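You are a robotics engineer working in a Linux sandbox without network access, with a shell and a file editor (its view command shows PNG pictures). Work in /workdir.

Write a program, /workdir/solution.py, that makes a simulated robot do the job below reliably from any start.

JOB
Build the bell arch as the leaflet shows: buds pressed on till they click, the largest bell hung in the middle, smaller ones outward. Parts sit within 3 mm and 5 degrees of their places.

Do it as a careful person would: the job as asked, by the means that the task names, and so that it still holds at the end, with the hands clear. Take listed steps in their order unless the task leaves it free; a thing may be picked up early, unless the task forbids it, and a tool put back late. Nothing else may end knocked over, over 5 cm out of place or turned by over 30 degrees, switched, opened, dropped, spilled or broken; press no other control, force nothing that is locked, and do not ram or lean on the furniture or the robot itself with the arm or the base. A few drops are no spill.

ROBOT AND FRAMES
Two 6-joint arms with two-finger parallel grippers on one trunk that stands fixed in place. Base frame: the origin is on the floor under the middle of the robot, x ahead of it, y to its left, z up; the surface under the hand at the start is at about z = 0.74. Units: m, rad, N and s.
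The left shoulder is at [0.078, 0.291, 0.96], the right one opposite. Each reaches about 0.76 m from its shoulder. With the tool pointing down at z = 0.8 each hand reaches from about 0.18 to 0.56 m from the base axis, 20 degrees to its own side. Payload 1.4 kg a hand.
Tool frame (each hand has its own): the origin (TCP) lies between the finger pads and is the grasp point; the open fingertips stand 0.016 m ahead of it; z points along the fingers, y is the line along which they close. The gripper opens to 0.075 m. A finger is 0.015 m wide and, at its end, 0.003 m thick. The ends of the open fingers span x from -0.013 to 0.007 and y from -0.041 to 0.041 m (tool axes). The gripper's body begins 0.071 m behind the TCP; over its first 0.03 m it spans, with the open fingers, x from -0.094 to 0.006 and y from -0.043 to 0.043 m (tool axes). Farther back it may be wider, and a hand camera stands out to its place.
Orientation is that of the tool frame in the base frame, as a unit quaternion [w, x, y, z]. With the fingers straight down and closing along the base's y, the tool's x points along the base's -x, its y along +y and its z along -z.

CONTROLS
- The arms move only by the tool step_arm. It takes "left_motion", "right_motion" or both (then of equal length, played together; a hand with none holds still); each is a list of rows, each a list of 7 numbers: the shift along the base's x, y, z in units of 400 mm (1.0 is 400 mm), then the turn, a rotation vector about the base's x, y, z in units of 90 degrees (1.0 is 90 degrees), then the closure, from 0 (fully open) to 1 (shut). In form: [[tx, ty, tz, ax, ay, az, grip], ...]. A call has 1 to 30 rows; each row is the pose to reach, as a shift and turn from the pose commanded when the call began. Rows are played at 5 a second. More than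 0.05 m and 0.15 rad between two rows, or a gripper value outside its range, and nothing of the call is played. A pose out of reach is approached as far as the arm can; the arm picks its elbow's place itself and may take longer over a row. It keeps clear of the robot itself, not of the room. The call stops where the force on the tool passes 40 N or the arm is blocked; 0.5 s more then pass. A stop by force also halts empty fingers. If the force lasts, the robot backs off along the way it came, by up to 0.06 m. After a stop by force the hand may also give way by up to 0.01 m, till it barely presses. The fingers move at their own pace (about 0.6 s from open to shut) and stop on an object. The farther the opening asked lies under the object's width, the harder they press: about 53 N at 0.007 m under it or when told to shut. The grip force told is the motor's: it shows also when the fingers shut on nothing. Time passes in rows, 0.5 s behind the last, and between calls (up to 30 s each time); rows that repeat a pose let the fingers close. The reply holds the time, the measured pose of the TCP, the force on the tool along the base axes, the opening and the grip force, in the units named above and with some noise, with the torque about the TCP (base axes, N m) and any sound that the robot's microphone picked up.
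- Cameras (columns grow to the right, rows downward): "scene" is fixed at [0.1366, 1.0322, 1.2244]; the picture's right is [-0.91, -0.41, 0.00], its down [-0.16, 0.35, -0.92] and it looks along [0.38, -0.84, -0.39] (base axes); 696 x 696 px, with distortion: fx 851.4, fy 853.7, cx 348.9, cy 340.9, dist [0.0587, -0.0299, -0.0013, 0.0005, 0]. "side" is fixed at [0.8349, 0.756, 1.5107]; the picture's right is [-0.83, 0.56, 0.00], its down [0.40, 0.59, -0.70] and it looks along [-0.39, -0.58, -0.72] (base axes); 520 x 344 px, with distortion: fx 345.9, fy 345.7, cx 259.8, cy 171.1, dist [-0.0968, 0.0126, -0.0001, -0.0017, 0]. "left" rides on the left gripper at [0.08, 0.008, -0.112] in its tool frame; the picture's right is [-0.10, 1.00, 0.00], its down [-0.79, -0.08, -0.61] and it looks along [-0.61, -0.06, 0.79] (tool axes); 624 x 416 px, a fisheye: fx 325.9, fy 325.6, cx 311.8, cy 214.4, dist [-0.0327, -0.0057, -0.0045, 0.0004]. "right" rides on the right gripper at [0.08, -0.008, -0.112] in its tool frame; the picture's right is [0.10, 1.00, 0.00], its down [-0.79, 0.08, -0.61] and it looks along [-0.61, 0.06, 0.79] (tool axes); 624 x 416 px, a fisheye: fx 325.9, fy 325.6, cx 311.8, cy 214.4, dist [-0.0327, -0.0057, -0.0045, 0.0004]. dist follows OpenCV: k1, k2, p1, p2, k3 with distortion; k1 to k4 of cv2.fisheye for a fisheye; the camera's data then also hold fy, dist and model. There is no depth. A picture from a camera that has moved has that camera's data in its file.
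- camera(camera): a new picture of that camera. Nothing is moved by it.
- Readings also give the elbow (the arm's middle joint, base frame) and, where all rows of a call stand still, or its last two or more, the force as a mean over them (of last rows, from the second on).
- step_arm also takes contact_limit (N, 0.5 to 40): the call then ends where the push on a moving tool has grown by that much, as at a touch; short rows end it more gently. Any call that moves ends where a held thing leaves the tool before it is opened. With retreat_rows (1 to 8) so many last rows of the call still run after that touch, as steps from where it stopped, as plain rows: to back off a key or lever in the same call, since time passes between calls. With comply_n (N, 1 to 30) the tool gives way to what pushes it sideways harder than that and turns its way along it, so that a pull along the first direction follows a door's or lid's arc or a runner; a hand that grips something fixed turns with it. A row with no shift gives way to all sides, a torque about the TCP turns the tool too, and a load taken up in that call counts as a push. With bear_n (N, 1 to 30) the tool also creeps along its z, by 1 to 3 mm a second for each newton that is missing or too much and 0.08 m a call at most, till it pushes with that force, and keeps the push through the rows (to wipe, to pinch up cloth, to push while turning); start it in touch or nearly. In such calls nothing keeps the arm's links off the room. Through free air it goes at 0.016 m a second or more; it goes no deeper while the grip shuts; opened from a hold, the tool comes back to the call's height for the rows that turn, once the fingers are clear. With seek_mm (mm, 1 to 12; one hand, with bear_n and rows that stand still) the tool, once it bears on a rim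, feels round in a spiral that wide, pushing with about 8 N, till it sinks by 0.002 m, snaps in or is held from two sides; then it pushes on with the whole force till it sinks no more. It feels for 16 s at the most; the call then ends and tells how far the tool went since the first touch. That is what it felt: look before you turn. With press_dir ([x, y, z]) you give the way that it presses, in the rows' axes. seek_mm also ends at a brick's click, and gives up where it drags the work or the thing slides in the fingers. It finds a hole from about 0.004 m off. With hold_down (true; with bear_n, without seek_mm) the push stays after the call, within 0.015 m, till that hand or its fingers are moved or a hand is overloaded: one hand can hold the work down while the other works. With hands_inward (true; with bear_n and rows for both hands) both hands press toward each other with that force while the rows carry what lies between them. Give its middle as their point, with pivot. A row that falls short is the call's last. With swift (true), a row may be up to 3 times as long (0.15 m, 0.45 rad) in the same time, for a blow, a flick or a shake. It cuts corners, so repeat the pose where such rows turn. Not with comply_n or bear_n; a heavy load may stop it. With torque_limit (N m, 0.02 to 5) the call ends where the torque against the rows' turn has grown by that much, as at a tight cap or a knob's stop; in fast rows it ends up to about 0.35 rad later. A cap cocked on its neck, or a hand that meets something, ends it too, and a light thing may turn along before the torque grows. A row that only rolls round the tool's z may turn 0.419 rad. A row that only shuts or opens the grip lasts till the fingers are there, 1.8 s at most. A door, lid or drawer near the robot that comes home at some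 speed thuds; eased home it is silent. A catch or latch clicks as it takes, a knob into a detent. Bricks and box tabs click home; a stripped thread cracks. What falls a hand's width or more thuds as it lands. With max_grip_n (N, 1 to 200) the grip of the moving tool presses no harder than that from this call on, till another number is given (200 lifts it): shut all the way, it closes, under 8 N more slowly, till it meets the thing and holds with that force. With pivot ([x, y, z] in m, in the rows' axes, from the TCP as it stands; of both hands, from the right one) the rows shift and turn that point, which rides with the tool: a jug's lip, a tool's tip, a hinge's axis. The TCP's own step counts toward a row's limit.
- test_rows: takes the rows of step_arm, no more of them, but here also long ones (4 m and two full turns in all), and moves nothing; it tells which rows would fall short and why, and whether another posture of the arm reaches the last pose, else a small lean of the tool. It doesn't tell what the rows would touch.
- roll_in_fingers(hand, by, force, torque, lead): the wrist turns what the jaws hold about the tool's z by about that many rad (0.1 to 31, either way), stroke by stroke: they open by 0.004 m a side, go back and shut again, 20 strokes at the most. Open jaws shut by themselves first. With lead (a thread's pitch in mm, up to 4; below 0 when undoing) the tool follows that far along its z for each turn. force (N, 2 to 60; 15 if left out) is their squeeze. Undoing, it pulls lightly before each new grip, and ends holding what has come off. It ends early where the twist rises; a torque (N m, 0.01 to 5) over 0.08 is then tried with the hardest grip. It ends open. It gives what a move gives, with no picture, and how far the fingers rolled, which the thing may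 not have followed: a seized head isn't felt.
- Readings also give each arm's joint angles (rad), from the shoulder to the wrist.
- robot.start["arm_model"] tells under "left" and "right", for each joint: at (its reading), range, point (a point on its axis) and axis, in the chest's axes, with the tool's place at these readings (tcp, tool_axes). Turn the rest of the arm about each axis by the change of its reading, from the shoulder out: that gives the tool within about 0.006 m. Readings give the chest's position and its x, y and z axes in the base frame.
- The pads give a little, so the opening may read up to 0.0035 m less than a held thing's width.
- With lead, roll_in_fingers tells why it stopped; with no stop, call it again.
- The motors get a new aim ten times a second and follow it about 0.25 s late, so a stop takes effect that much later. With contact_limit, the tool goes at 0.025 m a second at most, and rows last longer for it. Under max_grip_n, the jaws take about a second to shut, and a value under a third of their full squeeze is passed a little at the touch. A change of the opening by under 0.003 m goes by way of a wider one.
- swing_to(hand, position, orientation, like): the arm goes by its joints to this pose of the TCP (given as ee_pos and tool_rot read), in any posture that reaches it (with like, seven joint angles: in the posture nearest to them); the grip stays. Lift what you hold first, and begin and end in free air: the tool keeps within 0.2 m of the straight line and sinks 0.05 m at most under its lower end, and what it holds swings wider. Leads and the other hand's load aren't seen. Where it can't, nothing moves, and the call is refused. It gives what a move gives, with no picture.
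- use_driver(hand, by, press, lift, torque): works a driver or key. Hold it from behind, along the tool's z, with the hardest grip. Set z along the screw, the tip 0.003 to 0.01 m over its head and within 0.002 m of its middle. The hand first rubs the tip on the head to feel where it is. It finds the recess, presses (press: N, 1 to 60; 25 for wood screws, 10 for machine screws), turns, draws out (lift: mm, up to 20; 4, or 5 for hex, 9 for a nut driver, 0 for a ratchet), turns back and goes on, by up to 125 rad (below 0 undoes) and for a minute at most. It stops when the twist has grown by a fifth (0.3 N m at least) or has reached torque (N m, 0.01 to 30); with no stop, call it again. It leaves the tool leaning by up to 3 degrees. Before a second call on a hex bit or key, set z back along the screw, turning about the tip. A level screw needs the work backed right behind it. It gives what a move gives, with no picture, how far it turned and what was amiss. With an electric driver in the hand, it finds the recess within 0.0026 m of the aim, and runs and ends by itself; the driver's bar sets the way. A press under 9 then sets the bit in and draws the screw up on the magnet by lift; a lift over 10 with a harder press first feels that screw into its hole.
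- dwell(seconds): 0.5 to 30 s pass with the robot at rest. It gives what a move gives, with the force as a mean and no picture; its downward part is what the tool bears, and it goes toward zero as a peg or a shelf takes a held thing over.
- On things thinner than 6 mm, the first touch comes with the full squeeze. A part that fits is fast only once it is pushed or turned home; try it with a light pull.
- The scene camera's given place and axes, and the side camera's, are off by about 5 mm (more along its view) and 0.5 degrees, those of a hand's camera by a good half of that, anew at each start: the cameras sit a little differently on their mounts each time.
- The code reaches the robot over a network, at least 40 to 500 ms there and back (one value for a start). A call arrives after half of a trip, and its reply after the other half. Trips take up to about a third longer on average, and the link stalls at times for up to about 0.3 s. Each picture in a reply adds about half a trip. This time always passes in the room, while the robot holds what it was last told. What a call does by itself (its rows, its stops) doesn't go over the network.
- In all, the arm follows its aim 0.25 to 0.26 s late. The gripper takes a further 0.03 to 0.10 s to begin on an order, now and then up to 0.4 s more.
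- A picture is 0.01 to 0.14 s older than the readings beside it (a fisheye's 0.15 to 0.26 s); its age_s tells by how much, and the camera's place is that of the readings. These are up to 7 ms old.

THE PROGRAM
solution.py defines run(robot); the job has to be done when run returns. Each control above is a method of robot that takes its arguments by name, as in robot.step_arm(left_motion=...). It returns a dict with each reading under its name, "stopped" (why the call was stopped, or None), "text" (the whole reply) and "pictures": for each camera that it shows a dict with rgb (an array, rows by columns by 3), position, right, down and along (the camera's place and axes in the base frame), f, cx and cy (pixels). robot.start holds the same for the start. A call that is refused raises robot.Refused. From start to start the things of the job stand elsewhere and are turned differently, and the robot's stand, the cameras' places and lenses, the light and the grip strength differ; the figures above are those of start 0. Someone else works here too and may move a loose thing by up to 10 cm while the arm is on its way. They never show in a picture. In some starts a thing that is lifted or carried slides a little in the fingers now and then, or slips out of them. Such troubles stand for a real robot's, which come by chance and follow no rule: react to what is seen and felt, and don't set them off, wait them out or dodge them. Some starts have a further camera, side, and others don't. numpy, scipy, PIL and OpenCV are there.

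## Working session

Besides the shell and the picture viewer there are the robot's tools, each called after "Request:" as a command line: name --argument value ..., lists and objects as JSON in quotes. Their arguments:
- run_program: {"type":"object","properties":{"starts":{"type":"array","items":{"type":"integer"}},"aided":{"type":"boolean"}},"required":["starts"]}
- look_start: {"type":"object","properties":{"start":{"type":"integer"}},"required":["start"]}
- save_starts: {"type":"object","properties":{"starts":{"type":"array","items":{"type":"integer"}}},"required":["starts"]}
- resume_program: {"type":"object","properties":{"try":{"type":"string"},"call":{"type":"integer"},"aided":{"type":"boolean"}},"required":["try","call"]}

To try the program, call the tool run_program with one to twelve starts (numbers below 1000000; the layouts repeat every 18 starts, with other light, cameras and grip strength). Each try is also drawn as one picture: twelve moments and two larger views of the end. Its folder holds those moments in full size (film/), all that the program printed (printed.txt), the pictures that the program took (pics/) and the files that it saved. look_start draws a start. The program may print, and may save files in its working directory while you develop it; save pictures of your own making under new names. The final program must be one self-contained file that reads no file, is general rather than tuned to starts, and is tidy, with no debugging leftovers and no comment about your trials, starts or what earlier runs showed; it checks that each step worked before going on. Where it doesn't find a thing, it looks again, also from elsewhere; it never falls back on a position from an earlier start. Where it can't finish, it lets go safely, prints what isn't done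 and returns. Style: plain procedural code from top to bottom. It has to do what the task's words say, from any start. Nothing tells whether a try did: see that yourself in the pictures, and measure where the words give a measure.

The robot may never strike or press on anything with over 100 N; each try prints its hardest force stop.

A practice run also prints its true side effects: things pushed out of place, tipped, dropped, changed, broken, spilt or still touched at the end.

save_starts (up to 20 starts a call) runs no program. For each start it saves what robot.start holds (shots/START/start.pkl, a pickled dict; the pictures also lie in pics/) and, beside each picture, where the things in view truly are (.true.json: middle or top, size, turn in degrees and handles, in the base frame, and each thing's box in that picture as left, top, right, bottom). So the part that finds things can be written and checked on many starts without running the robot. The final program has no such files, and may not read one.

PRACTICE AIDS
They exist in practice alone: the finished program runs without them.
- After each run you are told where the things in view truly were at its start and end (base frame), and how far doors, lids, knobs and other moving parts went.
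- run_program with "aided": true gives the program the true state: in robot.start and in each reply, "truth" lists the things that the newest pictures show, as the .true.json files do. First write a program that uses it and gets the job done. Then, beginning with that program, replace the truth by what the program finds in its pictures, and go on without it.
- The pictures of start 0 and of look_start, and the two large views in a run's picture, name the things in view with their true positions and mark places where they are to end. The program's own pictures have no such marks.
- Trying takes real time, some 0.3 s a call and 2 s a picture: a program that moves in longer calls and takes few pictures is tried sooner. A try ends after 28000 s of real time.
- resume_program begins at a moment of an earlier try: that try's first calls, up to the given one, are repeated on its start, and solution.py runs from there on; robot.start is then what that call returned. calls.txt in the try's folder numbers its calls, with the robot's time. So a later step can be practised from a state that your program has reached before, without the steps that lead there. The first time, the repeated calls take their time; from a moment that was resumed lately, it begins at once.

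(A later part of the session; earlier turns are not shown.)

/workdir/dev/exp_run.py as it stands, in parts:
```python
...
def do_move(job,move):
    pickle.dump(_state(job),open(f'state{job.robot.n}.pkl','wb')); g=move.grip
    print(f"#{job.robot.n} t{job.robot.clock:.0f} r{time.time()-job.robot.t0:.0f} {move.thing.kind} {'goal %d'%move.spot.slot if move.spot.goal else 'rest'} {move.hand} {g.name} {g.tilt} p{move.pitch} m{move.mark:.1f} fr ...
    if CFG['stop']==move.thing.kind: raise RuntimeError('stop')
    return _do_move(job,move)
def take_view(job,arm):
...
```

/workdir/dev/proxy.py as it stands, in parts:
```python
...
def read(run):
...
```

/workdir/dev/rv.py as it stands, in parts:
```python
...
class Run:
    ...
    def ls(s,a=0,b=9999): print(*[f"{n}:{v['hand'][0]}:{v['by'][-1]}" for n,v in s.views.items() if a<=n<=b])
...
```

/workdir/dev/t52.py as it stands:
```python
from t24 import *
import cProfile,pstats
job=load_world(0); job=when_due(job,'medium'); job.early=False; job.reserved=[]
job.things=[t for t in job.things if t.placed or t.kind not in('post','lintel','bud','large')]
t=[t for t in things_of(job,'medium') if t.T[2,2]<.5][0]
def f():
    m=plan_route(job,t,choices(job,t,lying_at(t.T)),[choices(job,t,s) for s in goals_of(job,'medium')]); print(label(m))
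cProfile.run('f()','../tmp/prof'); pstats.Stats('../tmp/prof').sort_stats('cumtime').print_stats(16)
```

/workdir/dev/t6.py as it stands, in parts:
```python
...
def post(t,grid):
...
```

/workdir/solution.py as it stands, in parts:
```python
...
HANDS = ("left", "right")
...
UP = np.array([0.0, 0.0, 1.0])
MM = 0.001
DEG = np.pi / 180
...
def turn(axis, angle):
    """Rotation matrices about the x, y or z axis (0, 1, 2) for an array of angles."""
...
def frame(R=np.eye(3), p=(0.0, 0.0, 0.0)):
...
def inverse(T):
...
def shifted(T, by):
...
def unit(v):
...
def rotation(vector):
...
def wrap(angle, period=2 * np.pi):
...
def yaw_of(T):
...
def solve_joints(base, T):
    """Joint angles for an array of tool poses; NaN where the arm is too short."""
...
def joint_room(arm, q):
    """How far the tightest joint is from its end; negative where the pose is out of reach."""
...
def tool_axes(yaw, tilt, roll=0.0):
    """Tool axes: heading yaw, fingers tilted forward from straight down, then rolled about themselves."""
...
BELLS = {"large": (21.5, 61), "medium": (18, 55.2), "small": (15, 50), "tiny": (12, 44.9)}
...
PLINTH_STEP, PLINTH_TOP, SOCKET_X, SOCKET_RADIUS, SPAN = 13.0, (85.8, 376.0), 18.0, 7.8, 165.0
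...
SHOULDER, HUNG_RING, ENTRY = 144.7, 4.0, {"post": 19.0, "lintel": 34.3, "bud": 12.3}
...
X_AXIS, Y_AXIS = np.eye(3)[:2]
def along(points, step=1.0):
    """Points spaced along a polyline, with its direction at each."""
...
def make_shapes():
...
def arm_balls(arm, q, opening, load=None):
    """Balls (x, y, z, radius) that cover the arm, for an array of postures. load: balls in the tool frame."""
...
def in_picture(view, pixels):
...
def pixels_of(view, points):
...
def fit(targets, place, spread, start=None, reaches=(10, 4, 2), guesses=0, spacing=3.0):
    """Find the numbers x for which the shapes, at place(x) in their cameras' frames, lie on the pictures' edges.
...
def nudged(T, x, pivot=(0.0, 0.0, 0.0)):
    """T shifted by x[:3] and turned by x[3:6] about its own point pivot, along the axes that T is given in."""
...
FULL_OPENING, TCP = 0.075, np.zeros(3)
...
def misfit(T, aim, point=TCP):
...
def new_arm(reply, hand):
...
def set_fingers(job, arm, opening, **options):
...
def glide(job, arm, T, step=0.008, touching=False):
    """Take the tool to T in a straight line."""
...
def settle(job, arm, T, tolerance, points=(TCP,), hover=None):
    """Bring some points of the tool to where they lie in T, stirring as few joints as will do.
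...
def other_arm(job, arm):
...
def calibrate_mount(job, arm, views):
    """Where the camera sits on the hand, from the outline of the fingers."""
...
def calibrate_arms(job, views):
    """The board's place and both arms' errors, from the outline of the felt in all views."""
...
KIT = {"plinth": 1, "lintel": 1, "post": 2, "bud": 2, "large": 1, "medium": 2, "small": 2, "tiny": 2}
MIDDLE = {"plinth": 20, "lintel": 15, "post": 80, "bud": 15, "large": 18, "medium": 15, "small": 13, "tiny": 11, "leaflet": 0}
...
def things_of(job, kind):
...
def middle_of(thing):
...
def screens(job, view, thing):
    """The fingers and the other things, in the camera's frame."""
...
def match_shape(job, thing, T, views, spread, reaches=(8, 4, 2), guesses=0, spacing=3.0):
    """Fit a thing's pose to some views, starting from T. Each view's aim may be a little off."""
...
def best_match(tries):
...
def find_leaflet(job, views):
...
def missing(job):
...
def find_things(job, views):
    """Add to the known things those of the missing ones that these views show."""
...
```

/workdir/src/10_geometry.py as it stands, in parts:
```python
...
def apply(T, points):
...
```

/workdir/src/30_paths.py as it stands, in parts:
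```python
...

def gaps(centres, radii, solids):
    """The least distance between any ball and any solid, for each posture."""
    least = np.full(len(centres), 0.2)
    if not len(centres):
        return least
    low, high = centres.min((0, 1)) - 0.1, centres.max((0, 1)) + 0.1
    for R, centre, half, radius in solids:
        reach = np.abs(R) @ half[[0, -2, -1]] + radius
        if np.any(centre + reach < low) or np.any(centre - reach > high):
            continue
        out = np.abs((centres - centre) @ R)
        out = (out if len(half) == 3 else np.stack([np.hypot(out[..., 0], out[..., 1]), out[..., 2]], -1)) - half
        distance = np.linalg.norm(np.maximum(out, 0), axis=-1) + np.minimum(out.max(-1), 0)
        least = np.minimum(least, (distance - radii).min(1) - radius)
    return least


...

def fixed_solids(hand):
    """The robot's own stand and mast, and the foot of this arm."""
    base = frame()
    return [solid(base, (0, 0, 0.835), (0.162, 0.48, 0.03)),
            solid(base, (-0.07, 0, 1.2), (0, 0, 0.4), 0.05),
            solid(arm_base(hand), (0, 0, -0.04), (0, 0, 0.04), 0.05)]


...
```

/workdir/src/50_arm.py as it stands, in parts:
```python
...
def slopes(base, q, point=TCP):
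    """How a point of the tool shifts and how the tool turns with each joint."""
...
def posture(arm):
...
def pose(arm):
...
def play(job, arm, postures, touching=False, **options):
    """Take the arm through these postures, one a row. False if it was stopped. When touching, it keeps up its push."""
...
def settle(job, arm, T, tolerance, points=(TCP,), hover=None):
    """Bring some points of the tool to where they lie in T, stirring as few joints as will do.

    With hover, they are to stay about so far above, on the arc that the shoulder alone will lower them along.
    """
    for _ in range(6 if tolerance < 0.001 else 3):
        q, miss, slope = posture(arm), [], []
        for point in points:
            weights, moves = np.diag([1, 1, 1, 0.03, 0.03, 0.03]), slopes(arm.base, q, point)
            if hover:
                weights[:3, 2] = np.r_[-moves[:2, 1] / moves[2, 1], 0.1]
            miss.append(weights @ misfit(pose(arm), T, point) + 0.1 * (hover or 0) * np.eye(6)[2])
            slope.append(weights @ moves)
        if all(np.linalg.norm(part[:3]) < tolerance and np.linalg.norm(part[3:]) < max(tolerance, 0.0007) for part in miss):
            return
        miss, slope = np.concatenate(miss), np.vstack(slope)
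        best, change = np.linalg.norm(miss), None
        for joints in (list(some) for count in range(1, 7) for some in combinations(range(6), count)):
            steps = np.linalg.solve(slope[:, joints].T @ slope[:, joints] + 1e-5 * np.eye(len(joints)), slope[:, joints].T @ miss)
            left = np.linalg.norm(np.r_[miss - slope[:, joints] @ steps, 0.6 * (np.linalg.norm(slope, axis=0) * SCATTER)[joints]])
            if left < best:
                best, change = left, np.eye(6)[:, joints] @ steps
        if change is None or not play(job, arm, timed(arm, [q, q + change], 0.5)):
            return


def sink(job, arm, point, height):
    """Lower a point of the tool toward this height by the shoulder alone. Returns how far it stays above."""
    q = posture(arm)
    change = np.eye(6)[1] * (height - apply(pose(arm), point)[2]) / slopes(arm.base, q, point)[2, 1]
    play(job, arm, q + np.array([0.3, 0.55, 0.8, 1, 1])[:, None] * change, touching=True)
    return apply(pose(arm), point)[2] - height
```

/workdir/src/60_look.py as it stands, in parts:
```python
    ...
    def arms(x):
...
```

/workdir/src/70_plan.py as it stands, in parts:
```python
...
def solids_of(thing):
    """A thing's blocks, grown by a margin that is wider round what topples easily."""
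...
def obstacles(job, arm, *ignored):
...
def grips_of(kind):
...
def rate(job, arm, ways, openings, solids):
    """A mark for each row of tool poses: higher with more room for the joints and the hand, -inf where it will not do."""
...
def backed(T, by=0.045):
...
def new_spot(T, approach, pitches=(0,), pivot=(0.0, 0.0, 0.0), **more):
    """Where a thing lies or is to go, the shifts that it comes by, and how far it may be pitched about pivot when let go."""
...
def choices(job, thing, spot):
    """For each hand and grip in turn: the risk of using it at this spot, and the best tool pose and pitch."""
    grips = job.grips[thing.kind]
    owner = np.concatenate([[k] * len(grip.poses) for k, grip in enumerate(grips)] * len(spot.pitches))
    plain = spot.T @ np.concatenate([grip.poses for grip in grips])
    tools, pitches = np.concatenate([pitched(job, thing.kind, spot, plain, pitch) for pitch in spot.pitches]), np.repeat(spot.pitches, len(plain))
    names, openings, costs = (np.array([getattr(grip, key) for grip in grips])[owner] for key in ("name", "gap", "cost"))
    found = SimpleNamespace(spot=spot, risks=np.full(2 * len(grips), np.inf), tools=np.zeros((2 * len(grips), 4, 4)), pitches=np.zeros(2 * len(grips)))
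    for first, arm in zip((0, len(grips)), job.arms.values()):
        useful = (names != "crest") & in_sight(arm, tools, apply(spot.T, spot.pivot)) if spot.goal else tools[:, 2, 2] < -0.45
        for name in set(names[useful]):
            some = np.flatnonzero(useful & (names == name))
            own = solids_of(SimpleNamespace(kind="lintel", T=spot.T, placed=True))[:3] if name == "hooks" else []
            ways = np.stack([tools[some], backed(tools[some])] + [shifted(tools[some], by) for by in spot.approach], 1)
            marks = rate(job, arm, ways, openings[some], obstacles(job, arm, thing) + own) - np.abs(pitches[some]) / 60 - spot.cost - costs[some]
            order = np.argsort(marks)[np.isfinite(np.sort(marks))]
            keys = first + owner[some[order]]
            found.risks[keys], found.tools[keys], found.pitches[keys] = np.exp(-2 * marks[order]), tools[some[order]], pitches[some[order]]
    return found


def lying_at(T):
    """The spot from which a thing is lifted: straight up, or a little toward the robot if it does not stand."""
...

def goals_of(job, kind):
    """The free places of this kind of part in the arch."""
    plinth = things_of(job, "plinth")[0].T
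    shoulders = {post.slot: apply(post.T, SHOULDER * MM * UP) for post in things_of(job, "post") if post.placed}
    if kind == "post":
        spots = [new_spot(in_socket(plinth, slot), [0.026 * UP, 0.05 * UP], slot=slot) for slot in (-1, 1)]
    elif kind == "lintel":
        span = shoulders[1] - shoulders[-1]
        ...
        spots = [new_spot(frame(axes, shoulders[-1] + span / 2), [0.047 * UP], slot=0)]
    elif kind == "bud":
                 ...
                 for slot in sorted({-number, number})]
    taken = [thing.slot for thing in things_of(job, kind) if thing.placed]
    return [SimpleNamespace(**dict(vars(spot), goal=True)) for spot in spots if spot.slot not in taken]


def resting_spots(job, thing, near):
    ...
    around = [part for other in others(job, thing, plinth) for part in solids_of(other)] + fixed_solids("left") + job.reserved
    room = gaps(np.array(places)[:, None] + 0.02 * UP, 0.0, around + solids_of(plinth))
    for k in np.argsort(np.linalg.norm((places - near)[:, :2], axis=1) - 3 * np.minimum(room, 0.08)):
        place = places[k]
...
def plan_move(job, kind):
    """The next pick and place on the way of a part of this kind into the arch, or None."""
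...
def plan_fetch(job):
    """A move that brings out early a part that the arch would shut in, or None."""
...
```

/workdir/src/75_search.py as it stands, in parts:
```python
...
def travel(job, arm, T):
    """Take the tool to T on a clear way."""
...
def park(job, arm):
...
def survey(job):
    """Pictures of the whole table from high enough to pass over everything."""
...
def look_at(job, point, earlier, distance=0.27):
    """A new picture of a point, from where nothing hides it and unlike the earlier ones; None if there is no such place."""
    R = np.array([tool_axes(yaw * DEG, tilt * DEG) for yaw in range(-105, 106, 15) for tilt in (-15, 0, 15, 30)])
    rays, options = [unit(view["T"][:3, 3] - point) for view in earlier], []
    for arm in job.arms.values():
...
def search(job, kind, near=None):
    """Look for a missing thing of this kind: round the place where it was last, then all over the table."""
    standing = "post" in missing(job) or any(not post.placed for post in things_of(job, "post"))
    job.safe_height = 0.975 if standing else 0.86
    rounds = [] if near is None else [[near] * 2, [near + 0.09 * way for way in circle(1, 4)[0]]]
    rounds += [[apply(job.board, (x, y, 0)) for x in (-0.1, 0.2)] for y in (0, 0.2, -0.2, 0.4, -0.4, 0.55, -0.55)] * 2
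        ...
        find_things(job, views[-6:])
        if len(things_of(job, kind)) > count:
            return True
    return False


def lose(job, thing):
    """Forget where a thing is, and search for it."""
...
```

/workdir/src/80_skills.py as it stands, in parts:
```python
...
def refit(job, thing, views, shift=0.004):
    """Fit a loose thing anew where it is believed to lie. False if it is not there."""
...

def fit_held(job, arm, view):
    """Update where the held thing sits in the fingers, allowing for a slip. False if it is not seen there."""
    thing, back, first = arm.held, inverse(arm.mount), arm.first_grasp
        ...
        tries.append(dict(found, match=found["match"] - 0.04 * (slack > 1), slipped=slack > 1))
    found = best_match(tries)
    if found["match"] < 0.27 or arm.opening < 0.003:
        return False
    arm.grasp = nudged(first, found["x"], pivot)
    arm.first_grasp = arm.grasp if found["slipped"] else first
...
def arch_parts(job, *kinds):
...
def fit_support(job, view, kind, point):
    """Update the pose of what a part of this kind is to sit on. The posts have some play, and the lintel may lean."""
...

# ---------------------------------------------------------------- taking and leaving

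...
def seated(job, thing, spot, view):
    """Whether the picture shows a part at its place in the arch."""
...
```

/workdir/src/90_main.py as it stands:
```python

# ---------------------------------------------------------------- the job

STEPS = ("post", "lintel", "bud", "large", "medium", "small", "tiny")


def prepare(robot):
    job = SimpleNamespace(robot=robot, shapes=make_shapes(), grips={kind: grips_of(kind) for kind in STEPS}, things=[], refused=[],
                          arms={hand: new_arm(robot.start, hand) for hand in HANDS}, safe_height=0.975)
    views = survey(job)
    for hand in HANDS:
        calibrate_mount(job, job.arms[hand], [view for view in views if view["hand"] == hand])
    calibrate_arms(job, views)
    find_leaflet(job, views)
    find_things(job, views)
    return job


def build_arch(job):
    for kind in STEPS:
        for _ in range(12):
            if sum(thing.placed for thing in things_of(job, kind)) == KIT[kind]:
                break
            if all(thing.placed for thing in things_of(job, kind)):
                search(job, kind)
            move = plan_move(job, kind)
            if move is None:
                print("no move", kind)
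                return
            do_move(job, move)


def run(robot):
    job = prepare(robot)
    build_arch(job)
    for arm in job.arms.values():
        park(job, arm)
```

```bash
cd /workdir && python - <<'EOF'
p='src/30_paths.py'; s=open(p).read()
i=s.index('def gaps(centres'); j=s.index('def fixed_solids')
s=s[:i]+'''def gaps(centres, radii, solids, horizon=0.03):
    """The least distance, up to horizon, between any ball and any solid, for each posture."""
    least, radii = np.full(len(centres), horizon), np.broadcast_to(radii, centres.shape[1]).astype(np.float32)
    points = np.ascontiguousarray(centres.T, np.float32)
    low, high = (points.min(2, initial=9) - radii - horizon).T, (points.max(2, initial=-9) + radii + horizon).T
    for R, centre, half, radius in solids:
        reach = np.abs(R) @ half[[0, -2, -1]] + radius
        near = np.all((centre + reach > low) & (centre - reach < high), 1)
        if near.any():
            x, y, z = np.abs(np.tensordot(np.float32(R.T), points[:, near] - np.float32(centre)[:, None, None], 1))
            out = np.array([x, y, z] if len(half) == 3 else [np.sqrt(x * x + y * y), z]) - np.float32(half)[:, None, None]
            distance = np.sqrt((np.maximum(out, 0) ** 2).sum(0)) + np.minimum(out.max(0), 0)
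            least = np.minimum(least, (distance - radii[near, None]).min(0) - radius)
    return least


'''+s[j:]
open(p,'w').write(s)
p='src/70_plan.py'; s=open(p).read()
s=s.replace('''0.0, around + solids_of(plinth))
    for k in np.argsort(np.linalg.norm((places - near)[:, :2], axis=1) - 3 * np.minimum(room, 0.08)):''','''0.0, around + solids_of(plinth), 0.08)
    for k in np.argsort(np.linalg.norm((places - near)[:, :2], axis=1) - 3 * room):''')
s=s.replace('''if spot.goal else tools[:, 2, 2] < -0.45''','''if spot.goal else upright''')
s=s.replace('''    for first, arm in zip((0, len(grips)), job.arms.values()):''','''    upright = (tools[:, 2, 2] < -0.45) & (np.abs(tools[:, 2, 1]) < 0.45)
    for first, arm in zip((0, len(grips)), job.arms.values()):''')
open(p,'w').write(s)
EOF
grep -n "clearance(" src/*.py; cd dev; python t52.py | cut -c1-140 | grep -v '^$' | head -14
```

```text
me_Rs142(1.5)
Wed Dec 23 12:52:17 2026    ../tmp/prof
         7678804 function calls in 14.848 seconds
   Ordered by: cumulative time
   List reduced from 195 to 16 due to restriction <16>
   ncalls  tottime  percall  cumtime  percall filename:lineno(function)
        1    0.000    0.000   14.848   14.848 {built-in method builtins.exec}
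        1    0.000    0.000   14.848   14.848 <string>:1(<module>)
        1    0.001    0.001   14.848   14.848 /workdir/dev/t52.py:6(f)
        1    0.025    0.025   14.554   14.554 /workdir/src/70_plan.py:209(plan_route)
      425    0.541    0.001   13.864    0.033 /workdir/src/70_plan.py:112(choices)
     1286    0.248    0.000   12.245    0.010 /workdir/src/70_plan.py:69(rate)
    11938    4.285    0.000    8.149    0.001 /workdir/src/30_paths.py:36(gaps)
     7748    1.487    0.000    2.622    0.000 /workdir/src/30_paths.py:17(arm_balls)
```

```bash
cd /workdir
cd dev && (python t24.py 0 1 2 3 4 5 6 > ../tmp/p1.txt 2>&1 & python t24.py 8 11 12 13 16 17 > ../tmp/p2.txt 2>&1; wait; cat ../tmp/p1.txt ../tmp/p2.txt); cat proxy.py; grep -h "lower\|home" ../runs/008_start*/printed.txt | cut -c1-110 | head -70
```

```text
0 40s poLb44 poLb44 li~Lc0 liLh35 buLb30 buLb30 laLr30 meLr30 me_Rs142(1.5) me~Ls72p21(1.0) meLr30 smRr40 sm_Ls128(1.4) sm~Ls79p26(1.0) smLr30 tiLr40 ti~Rr10 tiLr40
1 40s sm_Rs128(1.7) poRp20 poLp20 li~Lc-15 liLh35 buRb30 buLb30 la_Ls128(1.0) laLs93p12 meRr30 me~Lr0(0.6) meLr30 smLr30 sm~Ls-58p-20(1.1) smRr30 tiRr40 ti~Rr30 tiLr40
2 37s poLp27 poRb44 li~Lc0 liLh16 buLb30 bu_Rs142(1.2) bu~Ls58p7(0.7) buLb30 la_Ls121(1.3) la~Ls79p22(1.1) laLr30p12 meLr20 me~Rr30(0.6) meLr20 smLr30 smLr20 tiLr20 ti~Rr30(0.6) tiLr20
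3 35s poRp20 poLb65(0.8) li~Lc0 liLh35 buRb30 buLb30 la~Ls30(0.8) laLr30 meRr20 me~Lr-10(0.6) meLr30 smLr30 smLr30 ti~Rs0(1.5) tiLr40 ti_Rs-107(1.4) tiRs79p24(0.8)
4 6s poLp20 poLb44 li~Lc0 liLh35 buLb30 buLb30 laLr30 meLr30 meLr30 smLr30 smLr30 tiRr40 ti~Lr0(0.6) tiLr40
5 12s sm~Rr40 poLp27 poLb58 li~Lc0 liLh35 buRb40 buLb30 laLr30 meLr30 me~Rs44(0.9) meRr40 smRr30 sm~Ls51(0.9) smLr30 tiRr40 tiLr30
6 10s poRp27 poLp27 li~Lc15 liLh35 buRb30 buLs72(0.9) laLs107p24(0.6) meLr30 meLr30 smLr30 smRr40 tiLr40 tiRr40
8 12s poLp20 po_Lb93(1.3) poLb65(0.6) li~Lc0 liLh35 buLb30 buLb20 laLr30 meLr30 me~Rr30 meLr30 smLr30 sm~Lr10 smLr30 tiLr30 tiRr40
11 14s poLp20 po_Rb107(1.1) poRb65 li~Lc0 liLh35 buRb30 buLb30 laLr10p-24 meLr40 meRr30 smLr30 sm~Rr0 smRr30 tiRr30 ti~Rr0(0.6) tiLr40
12 5s poLp20 poRb44 liLh28 buLb30 buLb40 laLr30 meLr30 medium:FAIL(take0,leave37) smLr30 smLr20 tiLr30 tiRr40p-12
13 32s poRb44 po_Lb72(1.1) poLb65 li~Lc15 liLh35 buRb30 buLb30 la_Ls114(1.8) la~Ls79p22(1.1) laRr30 meLr30 meRr30 smLr30 smRr30 tiRr40 ti~Rr30 tiLr40
16 39s bu_Ls121(1.4) poLp20 po_Lb100(1.2) poLb65 li~Lc0 liLh35 buRb30 bu_Ls100(1.4) bu~Ls58p14(0.8) buLb30 laLr30 meLr30 meLr20 smLr30 smLr30 tiLr30 ti~Lr0 tiLr40
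17 43s poLp20 poLp20 li~Lc0 liLh35 buLb30 buLb30 la~Ls93p30(1.3) laLr30 meLr30 me_Rs114(1.5) me~Ls-58p-21(1.0) meLr30 sm~Lr10 smLr30 sm~Lr-20(0.7) smRr30 tiRr40 ti~Ls-20p-10(1.1) tiLr40
import pickle,time,traceback
class Proxy:
    def __init__(s,robot):
        s._r=robot; s.start=robot.start; s.Refused=robot.Refused; s.n=0; s.f=open('log.pk','wb'); s.note('start',{},robot.start); s.t0=time.time(); s.clock=0; s.npic=0
    def note(s,name,kw,r): pickle.dump((name,kw,r),s.f); s.f.flush()
    def __getattr__(s,name):
        def call(**kw):
            s.n+=1
            r=getattr(s._r,name)(**kw); s.note(name,kw,{k:v for k,v in r.items() if k!='text'}); s.clock=r.get('clock',s.clock); s.npic+=name=='camera'
            return r
        return call
def read(run):
    out=[]
    with open(f'/workdir/runs/{run}/log.pk','rb') as f:
        while True:
            try: out.append(pickle.load(f))
            except EOFError: return out
  lower 0 0 [1.5 0.8 6.7] [-0.7 -1.9  0.3] []
  home [1.3 0.6 1.8] [5.2 1.9 2. ]
  home [1.2 0.5 3.8] [ 2.9 -0.1  7.3]
  lower 0 0 [2.5 0.1 7.6] [-4.6  2.9 -4. ] []
  home [ 1.1 -1.1  1.1] [ 5.4 -2.5  2.7]
  home [ 1.3 -0.2  2.8] [0.8 0.  5.9]
  lower 0 0 [-2.8 -3.2  9.2] [-0.8  1.6 -0.2] []
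  home [ -1.3  -3.6 -18. ] [ 4.  -4.2  3.5]
  home [2.1 4.1 3. ] [ 0.4 -0.3 -0.5]
  home [0.1 4.7 3.3] [ 3.1 -5.   1. ]
  lower 0 0 [ 1.4 -0.1 10.8] [-2.8 -0.4  2.8] ['snap']
  lower 0 0 [ 1.1 -0.2  9. ] [-3.4  0.  -1.8] []
  lower 0 0 [ 1.  -0.7  6.3] [-0.9  0.7  0.5] []
  home [ 0.7 -0.1  1.4] [ 6.2 -1.1  2.5]
  home [ 0.2 -0.   1.9] [ 6.3 -0.7  3.5]
  lower 0 0 [1.5 1.1 2.2] [-4.9 -1.7  2. ] []
  lower 1 0 [-0.5 -0.7  3.2] [-6.7 -2.9  4.2] []
  lower -1 0 [-0.9 -0.5  3.1] [-7.4 -3.2  2.6] []
  lower 0 1 [-0.5 -0.8  2.8] [-3.5 -1.5  5.3] []
  lower 0 -1 [-3.8 -2.4  1.6] [-3.9 -1.7  4.3] []
  lower 2 0 [3.4 3.4 9.6] [-3.  -0.8 -0.2] []
  home [3.4 1.2 1.3] [6.6 2.8 3.2]
  lower 0 0 [-3.2 -4.1  8.4] [-4.2  1.9  1. ] []
  home [ -6.6  -0.5 -25.6] [ 4.5 -2.5  3.9]
  home [ -1.9  -1.1 -17.4] [-0.3 -1.1  5.4]
  home [8.  6.1 5. ] [0.2 0.1 2.5]
  home [2.5 7.6 4.1] [ 4.4 -2.5  1.5]
  lower 0 0 [-6.2 -3.7 -0.1] [-7.6 -1.6  4.2] []
  lower 1 0 [-4.8 -3.3  1.1] [-6.4 -3.7  3.4] []
  lower -1 0 [1.1 0.8 9.2] [-4.9 -1.4 -1.7] []
  lower 0 0 [ 0.1 -1.   8.3] [-2.5  0.   0.1] []
  lower 0 0 [-0.7 -0.4 12.3] [-4.7 -3.  -0.9] []
  home [-1.7 -0.7  0.3] [6.5 4.2 4.2]
  lower 0 0 [ 0.8 -0.   6.1] [-0.8  1.3  1.1] []
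  home [-0.1 -0.2 -0. ] [ 4.9 -0.7  0.8]
  home [0.3 0.5 1.2] [ 5.5 -1.3  3.4]
  lower 0 0 [-7.5 -2.8 11.5] [-4.1  3.  -1.6] []
  home [ -4.1  -3.8 -21.6] [ 3.3 -2.8  4.4]
  home [ -6.2   2.6 -18.7] [ 0.8 -2.2 10. ]
  home [ -5.4   3.5 -17.2] [-1.3  0.  11. ]
  home [ -3.6   4.7 -16.5] [-3.2  0.7 13.2]
  lower 1 0 [-0.3 -0.4  9.8] [-3.6  1.3 -2.3] []
  home [ 1.5 -0.7 -8.7] [ 5.8 -3.4 -0.1]
  home [-1.   1.3  1.4] [ 1.5 -1.   2.7]
  lower 0 0 [-0.   0.7  9.9] [-4.3 -0.4 -1.9] []
  lower 0 0 [0.5 0.3 9.8] [-3.1  1.  -0.9] []
```

```bash
cd /workdir && python - <<'EOF'
p='src/50_arm.py'; s=open(p).read()
s=s.replace('''    for _ in range(6 if tolerance < 0.001 else 3):
        q, miss, slope = posture(arm), [], []''','''    for tolerance in tolerance * np.linspace(1, 2.5, 9 if tolerance < 0.001 else 4):
        q, miss, slope = posture(arm), [], []''')
i=s.index('def sink(job')
s=s[:i]+'''def height_over(arm, T, points):
    """How far the highest of some points of the tool is above where it lies in T."""
    return (apply(pose(arm), points) - apply(T, points))[:, 2].max()


def sink(job, arm, point, by):
    """Lower a point of the tool by the shoulder alone."""
    q = posture(arm)
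    change = -np.eye(6)[1] * by / slopes(arm.base, q, point)[2, 1]
    return play(job, arm, q + np.array([0.3, 0.55, 0.8, 1, 1])[:, None] * change, touching=True)
'''
open(p,'w').write(s)
EOF
python - <<'EOF'
import sys; sys.path.insert(0,'/workdir/dev')
from rv import *
import os; os.chdir('/workdir/dev')
R=Run('008_start9'); R.ls(60,200)
print(open('/workdir/runs/008_start9/printed.txt').read()[:2500])
EOF
```

```text
62:l:do_move 65:l:line_up 68:l:line_up 78:l:put_in 80:l:take 82:l:take 87:l:do_move 89:l:set_down 95:l:take 97:l:take 103:l:do_move 108:l:line_up 113:l:line_up 130:l:line_up 133:l:line_up 141:l:put_in 144:r:take 146:r:take 152:r:do_move 155:r:line_up 157:r:line_up 161:r:line_up 170:r:put_in 173:l:take 176:l:take 181:l:do_move 183:l:line_up 187:l:line_up 198:l:put_in 200:l:take
found [('lea', 0), ('pli', 71), ('lin', 63), ('pos', 60), ('pos', 63), ('bud', 57), ('sma', 51), ('bud', 56), ('lar', 58), ('sma', 52), ('med', 49), ('med', 48), ('tin', 47), ('tin', 46)] missing []
#28 t49 r104 post goal -1 right pin 20 p0 m2.1 from [ 420. -260.  837.]
  lower 0 0 [-0.7 -0.4 12.3] [-4.7 -3.  -0.9] []
  home [-1.7 -0.7  0.3] [6.5 4.2 4.2]
  check 0.57 [ 0.7  0.6 -0.6] [-0.1  0.4  0. ]
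#52 t111 r163 post goal 1 left pin 20 p0 m2.1 from [526. 390. 838.]
  lower 0 0 [ 0.8 -0.   6.1] [-0.8  1.3  1.1] []
  home [-0.1 -0.2 -0. ] [ 4.9 -0.7  0.8]
  home [0.3 0.5 1.2] [ 5.5 -1.3  3.4]
  check 0.57 [-0.1  0.3  0. ] [0.2 0.1 0. ]
#78 t152 r212 lintel rest left crest 0 p0 m2.5 from [304.  64. 784.]
#93 t178 r244 lintel goal 0 left hooks 35 p0 m2.0 from [418.  64. 810.]
  lower 0 0 [-7.5 -2.8 11.5] [-4.1  3.  -1.6] []
  home [ -4.1  -3.8 -21.6] [ 3.3 -2.8  4.4]
  home [ -6.2   2.6 -18.7] [ 0.8 -2.2 10. ]
  home [ -5.4   3.5 -17.2] [-1.3  0.  11. ]
  home [ -3.6   4.7 -16.5] [-3.2  0.7 13.2]
  lower 1 0 [-0.3 -0.4  9.8] [-3.6  1.3 -2.3] []
  home [ 1.5 -0.7 -8.7] [ 5.8 -3.4 -0.1]
  home [-1.   1.3  1.4] [ 1.5 -1.   2.7]
  check 0.5 [ 1.5 -0.1 -1.4] [-0.1 -1.8 -0. ]
#141 t253 r385 bud goal -1 right base 30 p0 m1.7 from [ 434. -347.  772.]
  lower 0 0 [-0.   0.7  9.9] [-4.3 -0.4 -1.9] []
  check 0.52 [ 0.6  1.7 -0.3] [ 0.1 -0.   0. ]
#170 t300 r458 bud goal 1 left base 30 p0 m1.5 from [220. 174. 772.]
  lower 0 0 [0.5 0.3 9.8] [-3.1  1.  -0.9] []
  check 0.56 [ 0.6 -0.1  0.8] [-0.1  0.5 -0. ]
#198 t348 r520 large goal 0 left ring 30 p0 m1.6 from [346. 335. 774.]
  hang [-0.2  0.2  0.6]  hang [0.5 0.9 1.1]  hang [ 1.1 -0.5  0.8]  hang [ 0.1 -1.2  1. ]  check 0.63 [-0.2  0.1  0.2] [ 0.1 -0.1  1.4]
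#226 t392 r567 medium goal -1 right ring 30 p0 m0.9 from [ 383. -319.  771.]
  hang [ 0.8  0.9 -1.9]  hang [-0.9 -0.2 -0.9]  hang [ 0.3 -0.2 -0.9]  hang [-1.3  0.2 -1.7]  check 0.63 [ 0.9 -0.2 -0.7] [0.7 0.6 1.8]
#251 t439 r625 medium goal 1 left ring 30 p0 m0.8 from [266. 338. 770.]
  hang [ 1.2 -0.4  1.8]  hang [-0.1 -0.6  0.5]  hang [-0.6 -2.   1.2]  hang [-0.7 -1.5  0.3]  check 0.63 [-0.5  0.3 -0. ] [-0.9 -1.1 -2. ]
#276 t487 r706 small goal 2 left ring 10 p-12 m0.5 from [290. 414. 769.]
#287 t506 r735 small goal 2 left ring 10 p-12 m0.3 from [290. 414. 770.]
  hang [0.9 0.1 0.9]  hang [ 0.2 -0.1  0.5]  hang [-0.1 -0.8  0.2]  hang [-0.1 -0.5 -0.8]  check 0.67 [ 0.3 -0.4 -0.6] [ 0.3 -2.1 -0.4]
#308 t541 r804 small rest right skirt 45 p0 m1.4 from [563. -31. 75
```

```bash
cd /workdir && python - <<'EOF'
p='src/70_plan.py'; s=open(p).read()
s=s.replace('''def goals_of(job, kind):
    """The free places of this kind of part in the arch."""''','''def places_of(job, kind):
    """The places of this kind of part in the arch, by their slots."""''')
s=s.replace('''    taken = [thing.slot for thing in things_of(job, kind) if thing.placed]
    return [SimpleNamespace(**dict(vars(spot), goal=True)) for spot in spots if spot.slot not in taken]
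''','''    return {spot.slot: SimpleNamespace(**dict(vars(spot), goal=True)) for spot in spots}


def goals_of(job, kind):
    taken = [thing.slot for thing in things_of(job, kind) if thing.placed]
    return [spot for slot, spot in places_of(job, kind).items() if slot not in taken]
''')
open(p,'w').write(s)

p='src/75_search.py'; s=open(p).read()
s=s.replace("for tilt in (-15, 0, 15, 30)])\n    rays","for tilt in (-15, 0, 15, 30, 45)])\n    rays")
s=s.replace('''    standing = "post" in missing(job) or any(not post.placed for post in things_of(job, "post"))
    job.safe_height = 0.975 if standing else 0.86
''','''    job.safe_height = 1.0 if "plinth" in missing(job) else 0.975 if "post" in missing(job) else 0.86
''')
s=s.replace('''        if len(things_of(job, kind)) > count:
            return True
    return False
''','''        if len(things_of(job, kind)) > count:
            break
    job.safe_height = 0.86
    return len(things_of(job, kind)) > count
''')
open(p,'w').write(s)

p='src/80_skills.py'; s=open(p).read()
s=s.replace('''    found = best_match(tries)
    if found["match"] < 0.27 or arm.opening < 0.003:
        return False
''','''    found = best_match(tries)
    if not holds(arm) or found["match"] < 0.27 or tries[0]["count"] < 30:
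        return holds(arm) and tries[0]["count"] < 30
''')
s=s.replace('''def fit_held(job, arm, view):
    """Update where the held thing sits in the fingers, allowing for a slip. False if it is not seen there."""''','''def holds(arm):
    return arm.opening > arm.least_opening


def fit_held(job, arm, view):
    """Update where the held thing sits in the fingers, allowing for a slip. False if it is neither there nor screened."""''')
i=s.index('# ---------------------------------------------------------------- taking and leaving')
s=s[:i]+'''def seated(job, thing, view):
    """Whether the picture shows a part at its place in the arch."""
    if not fit_support(job, view, thing.kind, middle_of(thing)):
        return False
    spot = places_of(job, thing.kind)[thing.slot]
    thing.T = spot.T
    spread = [0.003, 0.003, 0.002, 0.2, 0.2, 0.2] if thing.kind in BELLS else [0.0015] * 3 + [0.01] * 3
    found = match_shape(job, thing, spot.T, [view], spread, (12, 6, 3, 2), 200)
    miss = misfit(spot.T, found["T"], spot.pivot)
    print("  check", thing.kind, round(found["match"], 2), found["count"], miss[:3] * 1000, miss[3:] / DEG)
    return found["match"] > 0.33 and found["count"] > 30 and np.linalg.norm(miss[:2]) < 0.009 and abs(miss[2]) < 0.005


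def confirm(job, thing, views):
    """Whether one of the last views, or else of three new ones, shows a part at its place."""
    if any(seated(job, thing, view) for view in views[:-3:-1] if in_picture(view, pixels_of(view, middle_of(thing)))):
        return True
    for _ in range(3):
        views += filter(None, [look_at(job, middle_of(thing), views[-3:], 0.22)])
        if views and seated(job, thing, views[-1]):
            return True
    return False


# ---------------------------------------------------------------- taking and leaving

def let_go(job, arm, wider=0.014):
    """Open the fingers and draw them back."""
    if arm.held is not None:
        arm.held.T = pose(arm) @ arm.grasp
    arm.held = None
    set_fingers(job, arm, min(arm.opening + wider, FULL_OPENING), max_grip_n=200)
    glide(job, arm, backed(pose(arm)), 0.012)


def lookout(job, arm, thing, tool):
    """A pose above the grip from which the thing can be seen with the fingers well clear of it."""
    tools = np.array([shifted(backed(tool, back), rise * UP) for back, rise in ((0.07, 0.01), (0.06, 0.0), (0.045, 0.0))])
    marks = rate(job, arm, tools[:, None], np.full(len(tools), arm.asked), obstacles(job, arm, thing))
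    return tools[np.argmax(np.minimum(marks, 0.8))]


def take(job, move):
    """Pick a thing up. False if that has to be planned anew."""
    arm, thing, grip = job.arms[move.hand], move.thing, move.grip
    planned, arm.asked = thing.T, grip.gap
    if not (park(job, other_arm(job, arm)) and travel(job, arm, lookout(job, arm, thing, move.take))):
        job.refused.append((move.hand, move.take))
        return False
    views, local = [], inverse(planned) @ move.take
    for shift, back in ((0.004, 0.03), (0.002, 0.012)):
        views.append(take_view(job, arm))
        if not refit(job, thing, views, shift):
            glide(job, arm, backed(pose(arm), 0.03), 0.012)
            lose(job, thing)
            return False
        change = misfit(planned, thing.T, grip.point)
        if len(views) == 1 and (np.linalg.norm(change[:3]) > 0.008 or np.linalg.norm(change[3:]) > 0.25):
            return False
        glide(job, arm, backed(thing.T @ local, back), 0.01)
        settle(job, arm, backed(thing.T @ local, back), 0.003)
    if glide(job, arm, thing.T @ local):
        settle(job, arm, thing.T @ local, 0.0012)
        set_fingers(job, arm, 0.0, max_grip_n=grip.force)
    print("  take", misfit(pose(arm), thing.T @ local)[:3] * 1000, round(arm.opening * 1000, 1), round(thing.match, 2))
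    move.origin, move.take = thing.T, pose(arm)
    if not grip.widths[0] < arm.opening + 0.001 < grip.widths[1]:
        let_go(job, arm, grip.gap - arm.opening)
        job.refused.append((move.hand, move.take))
        return False
    grasp = inverse(pose(arm)) @ thing.T
    arm.held, arm.grasp, arm.least_opening = thing, shifted(grasp, (0, -apply(grasp, grip.point)[1], 0)), 0.5 * grip.widths[0] - 0.001
    arm.first_grasp, thing.moves = arm.grasp, thing.moves + 1
    glide(job, arm, shifted(pose(arm), lying_at(thing.T).approach[0]))
    return True


def spot_now(job, move):
    return places_of(job, move.thing.kind)[move.spot.slot] if move.spot.goal else move.spot


def key_points(arm, spot):
    """The points of the held thing that have to be exact, in the tool's frame."""
    return apply(arm.grasp, [SPAN * MM * Y_AXIS, -SPAN * MM * Y_AXIS] if arm.held.kind == "lintel" else [spot.pivot])


def aim_for(job, arm, move):
    """The tool's pose in which the held thing is at its spot."""
    kind, spot = move.thing.kind, spot_now(job, move)
    tool = spot.T @ inverse(move.spot.T) @ move.leave
    held = tool @ arm.grasp
    if kind == "lintel":
        tool = spot.T @ inverse(arm.grasp)
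    elif kind in BELLS and spot.goal:
        tool = frame(turn(2, 0.6 * wrap(np.arctan2(*(spot.T[:3, :2].T @ held[:3, 1])), np.pi))) @ tool
    elif not move.pitch:
        tool = frame(rotation(np.cross(held[:3, 2], spot.T[:3, 2]))) @ tool
    tool = shifted(tool, apply(spot.T, spot.pivot) - apply(tool @ arm.grasp, spot.pivot))
    skin = job.shapes[kind]["spots"]
    return shifted(tool, (not spot.goal) * (apply(spot.T, skin)[:, 2].min() - apply(tool @ arm.grasp, skin)[:, 2].min()) * UP)


def line_up(job, arm, move, by, tolerance, hover=None):
    """Bring the held thing to its goal shifted by so much, going by pictures of both. Returns the tool's aim, or None."""
    tool = shifted(aim_for(job, arm, move), by)
    for _ in range(3):
        settle(job, arm, tool, max(tolerance, 0.001), key_points(arm, move.spot), hover)
        view, spot = take_view(job, arm), spot_now(job, move)
        if not (fit_held(job, arm, view) and fit_support(job, view, arm.held.kind, apply(spot.T, spot.pivot))):
            return None
        before, tool = tool, shifted(aim_for(job, arm, move), by)
        if joint_room(arm, solve_joints(arm.base, tool)) < 0:
            return None
        if max(np.linalg.norm(misfit(before, tool, point)[:3]) for point in key_points(arm, move.spot)) < max(0.003, 2 * tolerance):
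            break
    settle(job, arm, tool, tolerance, key_points(arm, move.spot), hover)
    return tool if holds(arm) else None


def enter(job, arm, tool, points):
    """Lower the held part from over the pose where it begins to enter till it is well in. False if it catches."""
    depth, slack = (0.012, 0.005) if arm.held.kind == "lintel" else (0.007, 0.003)
    for _ in range(3):
        sink(job, arm, points.mean(0), max(height_over(arm, tool, points.mean(0)[None]) + depth, 0.002))
        if height_over(arm, tool, points) < slack - depth:
            return True
    return False


def clicked(arm):
    return "snap" in arm.heard or "click" in arm.heard


def push_home(job, arm, tool, points):
    """Push a part that has entered down to its seat; a bud has to click. False if it sticks on the way."""
    height = height_over(arm, tool, points)
    if arm.held.kind == "bud":
        for _ in range(6):
            if not clicked(arm):
                sink(job, arm, points[0], max(height_over(arm, tool, points), 0) + 0.004)
        return clicked(arm)
    for _ in range(5):
        glide(job, arm, shifted(tool, max(height - 0.014, -0.004) * UP), 0.004, touching=True)
        before, height = height, height_over(arm, tool, points)
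        print("  home", round(height * 1000, 1), misfit(pose(arm), tool, points.mean(0))[:3] * 1000, arm.force)
        if before < 0.01 and height < 0.002 or height > before - 0.002:
            break
    return height < 0.005


def lower_onto(job, arm, move):
    """Lower the held part into its hole or onto its pins. Where it catches, lift it and try beside."""
    entry = ENTRY[arm.held.kind] * MM
    for ahead, aside in ((0, 0), (1, 0), (-1, 0), (2, 0), (-2, 0), (0, 1), (0, -1), (1, 1), (-1, -1), (1, -1), (-1, 1), (3, 0), (-3, 0), (0, 0)):
        across = unit(pose(arm)[:3, 1] * [1, 1, 0])
        beside = 0.0012 * aside * across + 0.0014 * ahead * np.cross(across, UP)
        tool = line_up(job, arm, move, entry * UP + beside, 0.0003, 0.006)
        if tool is None:
            return False
        points, arm.heard = key_points(arm, move.spot), ""
        entered = enter(job, arm, tool, points)
        print("  lower", ahead, aside, entered, misfit(pose(arm), tool, points.mean(0))[:3] * 1000, arm.force, arm.heard.split())
        if entered and push_home(job, arm, shifted(tool, -entry * UP), points) and (clicked(arm) or is_down(job, arm, move)):
            return True
        glide(job, arm, shifted(tool, 0.007 * UP), 0.005)
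    return False


def is_down(job, arm, move):
    """Whether a picture agrees that the held part has gone down, rather than having slid up in the fingers."""
    view, spot = take_view(job, arm), spot_now(job, move)
    if holds(arm) and fit_held(job, arm, view):
        fit_support(job, view, arm.held.kind, spot.T[:3, 3])
    height = height_over(arm, spot_now(job, move).T @ inverse(arm.grasp), key_points(arm, spot))
    print("  down", round(height * 1000, 1))
    return height < 0.007


def hang(job, arm, move):
    """Pass the held bell's ring over the hook's tip and down into its dip, correcting the way at every step."""
    tool, corners = aim_for(job, arm, move), spot_now(job, move).approach
    for by in ((corners[2] + corners[1]) / 2, corners[1], (corners[1] + corners[0]) / 2, corners[0]):
        glide(job, arm, shifted(tool, by), 0.005)
        settle(job, arm, shifted(tool, by), 0.002, key_points(arm, move.spot))
    print("  hang", misfit(pose(arm), shifted(tool, by), key_points(arm, move.spot)[0])[:3] * 1000)
    return holds(arm)


def set_down(job, arm, move):
    """Put the held thing at a resting place and see how it has settled. False if it did not get there."""
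    if not travel(job, arm, shifted(aim_for(job, arm, move), 0.025 * UP)):
        return False
    fit_held(job, arm, take_view(job, arm))
    tool = aim_for(job, arm, move)
    if not (glide(job, arm, shifted(tool, 0.008 * UP)) and holds(arm)):
        return False
    glide(job, arm, shifted(tool, -0.003 * UP), 0.004)
    let_go(job, arm, move.grip.gap - arm.opening)
    move.thing.T = shifted(move.spot.T, (middle_of(move.thing) - apply(move.spot.T, MIDDLE[move.thing.kind] * MM * UP)) * [1, 1, 0] * (not move.pitch))
    if not refit(job, move.thing, [take_view(job, arm)], 0.006):
        lose(job, move.thing)
    return True


def put_in(job, arm, move):
    """Bring the held part into the arch and let it go there. False if it is still in the hand or was lost on the way."""
    thing, start = move.thing, move.spot.approach[-1]
    if not travel(job, arm, shifted(aim_for(job, arm, move), start)) or line_up(job, arm, move, start, 0.0015 if thing.kind in BELLS else 0.003) is None:
        return False
    if not (hang if thing.kind in BELLS else lower_onto)(job, arm, move):
        return False
    let_go(job, arm, 0.012)
    thing.T, thing.slot = spot_now(job, move).T, move.spot.slot
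    thing.placed = confirm(job, thing, [take_view(job, arm)])
    if not thing.placed:
        lose(job, thing)
    return True


def find_arch(job):
    """Look at the plinth anew. If it has been moved, search for it and take the parts on it along."""
    plinth = things_of(job, "plinth")[0]
    view = look_at(job, middle_of(plinth), [])
    if view is None or fit_support(job, view, "post", middle_of(plinth)):
        return
    if not lose(job, plinth):
        job.things.append(plinth)
    for thing in arch_parts(job, *STEPS):
        thing.T = things_of(job, "plinth")[0].T @ inverse(plinth.T) @ thing.T


def do_move(job, move):
    """One pick and place. A thing that cannot be left as planned goes back to where it lay."""
    arm, thing = job.arms[move.hand], move.thing
    if not take(job, move):
        return
    if fit_held(job, arm, take_view(job, arm)) and (put_in if move.spot.goal else set_down)(job, arm, move):
        return
    set_fingers(job, arm, 0.0)
    print("  failed", arm.opening, arm.heard.split())
    back = SimpleNamespace(**dict(vars(move), spot=new_spot(move.origin, []), leave=move.take, pitch=0))
    if holds(arm):
        job.refused.append((move.hand, move.leave))
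    if not any(holds(arm) and set_down(job, arm, back) for _ in range(2)):
        let_go(job, arm, 0.03)
        lose(job, thing)
    if move.spot.goal:
        find_arch(job)


# ---------------------------------------------------------------- setting the arch upright

def upright_lintel(plinth, x=(0.0, 0.0, 0.0)):
    """The lintel's pose over the plinth when the arch leans, twists and sways by so much."""
    return (plinth @ frame(turn(1, x[0]) @ turn(2, x[1]), np.array([SOCKET_X, 0, 35]) * MM)
            @ frame(p=(0, x[2], (SHOULDER - ENTRY["post"]) * MM)))


def fit_lean(job, view):
    """Update the plinth and what stands on it. Returns how far the lintel lies off its place."""
    plinth, lintel, back = things_of(job, "plinth")[0], things_of(job, "lintel")[0], inverse(view["T"])

    def place(x):
        return np.array([nudged(plinth.T, x), upright_lintel(nudged(plinth.T, x), x[6:])])

    found = fit([(view, job.shapes[thing.kind], screens(job, view, thing)) for thing in (plinth, lintel)], lambda x: back @ place(x),
                [0.003, 0.003, 0.002, 0.005, 0.005, 0.008, 0.03, 0.01, 0.001], reaches=(20, 10, 5, 3, 2), guesses=400)
    if found["match"] > 0.33:
        change = place(found["x"])[1] @ inverse(lintel.T)
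        for thing in arch_parts(job, "lintel", "bud", *BELLS):
            thing.T = change @ thing.T
        plinth.T = place(found["x"])[0]
    print("  lean", round(found["match"], 2), found["x"][6:] * [1 / DEG, 1 / DEG, 1000], found["doubt"][6] / DEG)
    return (lintel.T - upright_lintel(plinth.T))[:3, 3]


def nudge_crest(job, way):
    """Push the crest this way with shut fingers, till the arch is a little past upright."""
    plinth, options = things_of(job, "plinth")[0], []
    R = np.array([tool_axes(yaw * DEG, tilt * DEG) for yaw in range(-40, 41, 10) for tilt in range(10, 61, 10)])
    tools = frame(R, apply(upright_lintel(plinth.T), np.array([6, 0, 52]) * MM) - 0.032 * way - 0.016 * R[:, :, 2])
    for arm in job.arms.values():
        marks = rate(job, arm, np.stack([tools, shifted(tools, 0.015 * way + 0.02 * UP)], 1), np.zeros(len(tools)), obstacles(job, arm))
        options.append((marks.max(), arm, inverse(plinth.T) @ tools[np.argmax(marks)]))
    mark, arm, local = max(options, key=lambda option: option[0])
    arm.asked = 0.0
    if np.isinf(mark) or not (park(job, other_arm(job, arm)) and travel(job, arm, plinth.T @ local)):
        return
    fit_lean(job, take_view(job, arm))
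    line = np.array([shifted(plinth.T @ local, far * way) for far in np.arange(0, 0.036, 0.001)])
    upright = solids_of(SimpleNamespace(kind="lintel", T=upright_lintel(plinth.T), placed=True))
    room = gaps(*arm_balls(arm, solve_joints(arm.base, line), 0.0), upright)
    aim = line[np.argmax(room < max(-0.003, room.min() + 1e-4))]
    settle(job, arm, line[0], 0.002)
    glide(job, arm, aim, 0.003)
    settle(job, arm, aim, 0.0015)
    glide(job, arm, line[0], 0.002)


def set_upright(job):
    """The posts have play in their sockets, and hanging bells can leave the arch leaning. True once it stands straight."""
    for attempt in range(4):
        plinth = things_of(job, "plinth")[0]
        view = look_at(job, apply(plinth.T, 0.11 * UP), [], 0.3)
        lean = fit_lean(job, view) @ plinth.T[:3, 0] if view else 0.0
        if abs(lean) < 0.002 or attempt == 3:
            return abs(lean) < 0.003
        nudge_crest(job, -np.sign(lean) * plinth.T[:3, 0])
'''
open(p,'w').write(s)

open('src/90_main.py','w').write('''

# ---------------------------------------------------------------- the job

STEPS = ("post", "lintel", "bud", "large", "medium", "small", "tiny")


def prepare(robot):
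    """Look the table over, find the arms' errors and find the things."""
    job = SimpleNamespace(robot=robot, shapes=make_shapes(), grips={kind: grips_of(kind) for kind in STEPS}, things=[], refused=[], reserved=[],
                          early=False, arms={hand: new_arm(robot.start, hand) for hand in HANDS}, safe_height=0.86)
    views = survey(job)
    for hand in HANDS:
        calibrate_mount(job, job.arms[hand], [view for view in views if view["hand"] == hand])
    calibrate_arms(job, views)
    find_leaflet(job, views)
    find_things(job, views)
    return job


def left_to_do(job):
    return [kind for kind in STEPS if len(arch_parts(job, kind)) < KIT[kind]]


def put_all_in(job, kind):
    """One step of the leaflet. False if it cannot be finished."""
    doubts = 0
    for _ in range(30):
        loose = [thing for thing in things_of(job, kind) if not thing.placed]
        if kind not in left_to_do(job) or doubts > 1 or not (loose or search(job, kind)):
            break
        move = (kind in STEPS[:2] and plan_fetch(job)) or plan_move(job, kind)
        if move:
            do_move(job, move)
        elif loose:
            print("no move", kind)
            doubts += 1
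            lose(job, loose[0])
    return kind not in left_to_do(job)


def build_arch(job):
    """Take the steps in their order, and hang anew any bell that the last look does not find at its place."""
    if not all(search(job, kind) for kind in KIT if kind in missing(job) and kind in ("plinth", "post")):
        return
    for _ in range(3):
        if not all(put_all_in(job, kind) for kind in STEPS):
            return
        job.upright, views = set_upright(job), []
        for thing in arch_parts(job, *BELLS):
            if not confirm(job, thing, views):
                lose(job, thing)
        if not left_to_do(job):
            return


def run(robot):
    job = prepare(robot)
    build_arch(job)
    for arm in job.arms.values():
        park(job, arm)
    for kind in left_to_do(job):
        print("Not done:", KIT[kind] - len(arch_parts(job, kind)), "of", KIT[kind], kind)
''')
p='dev/exp_run.py'; s=open(p).read()
s=s.replace("m{move.mark:.1f}","m{move.risk:.1f}")
open(p,'w').write(s)
EOF
python - <<'EOF'
import sys; sys.path.insert(0,'/workdir/dev')
from lib import *
# sign check of the yaw correction of a held bell
for a in (0.2,-0.3,np.pi+0.2):
    held=frame(turn(2,a)@turn(1,.4)); spot=frame(turn(2,0.05))
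    print(wrap(yaw_of(inverse(frame(turn(2,a)))@spot),np.pi), wrap(np.arctan2(*(spot[:3,:2].T@held[:3,1])),np.pi))
EOF
./build.sh dev/exp_run.py && python -m pyflakes solution.py 2>/dev/null | head
```

```text
-0.1499999999999999 -0.1499999999999999
0.3500000000000001 0.3500000000000001
-0.15000000000000036 -0.15000000000000036
2046 solution.py
```

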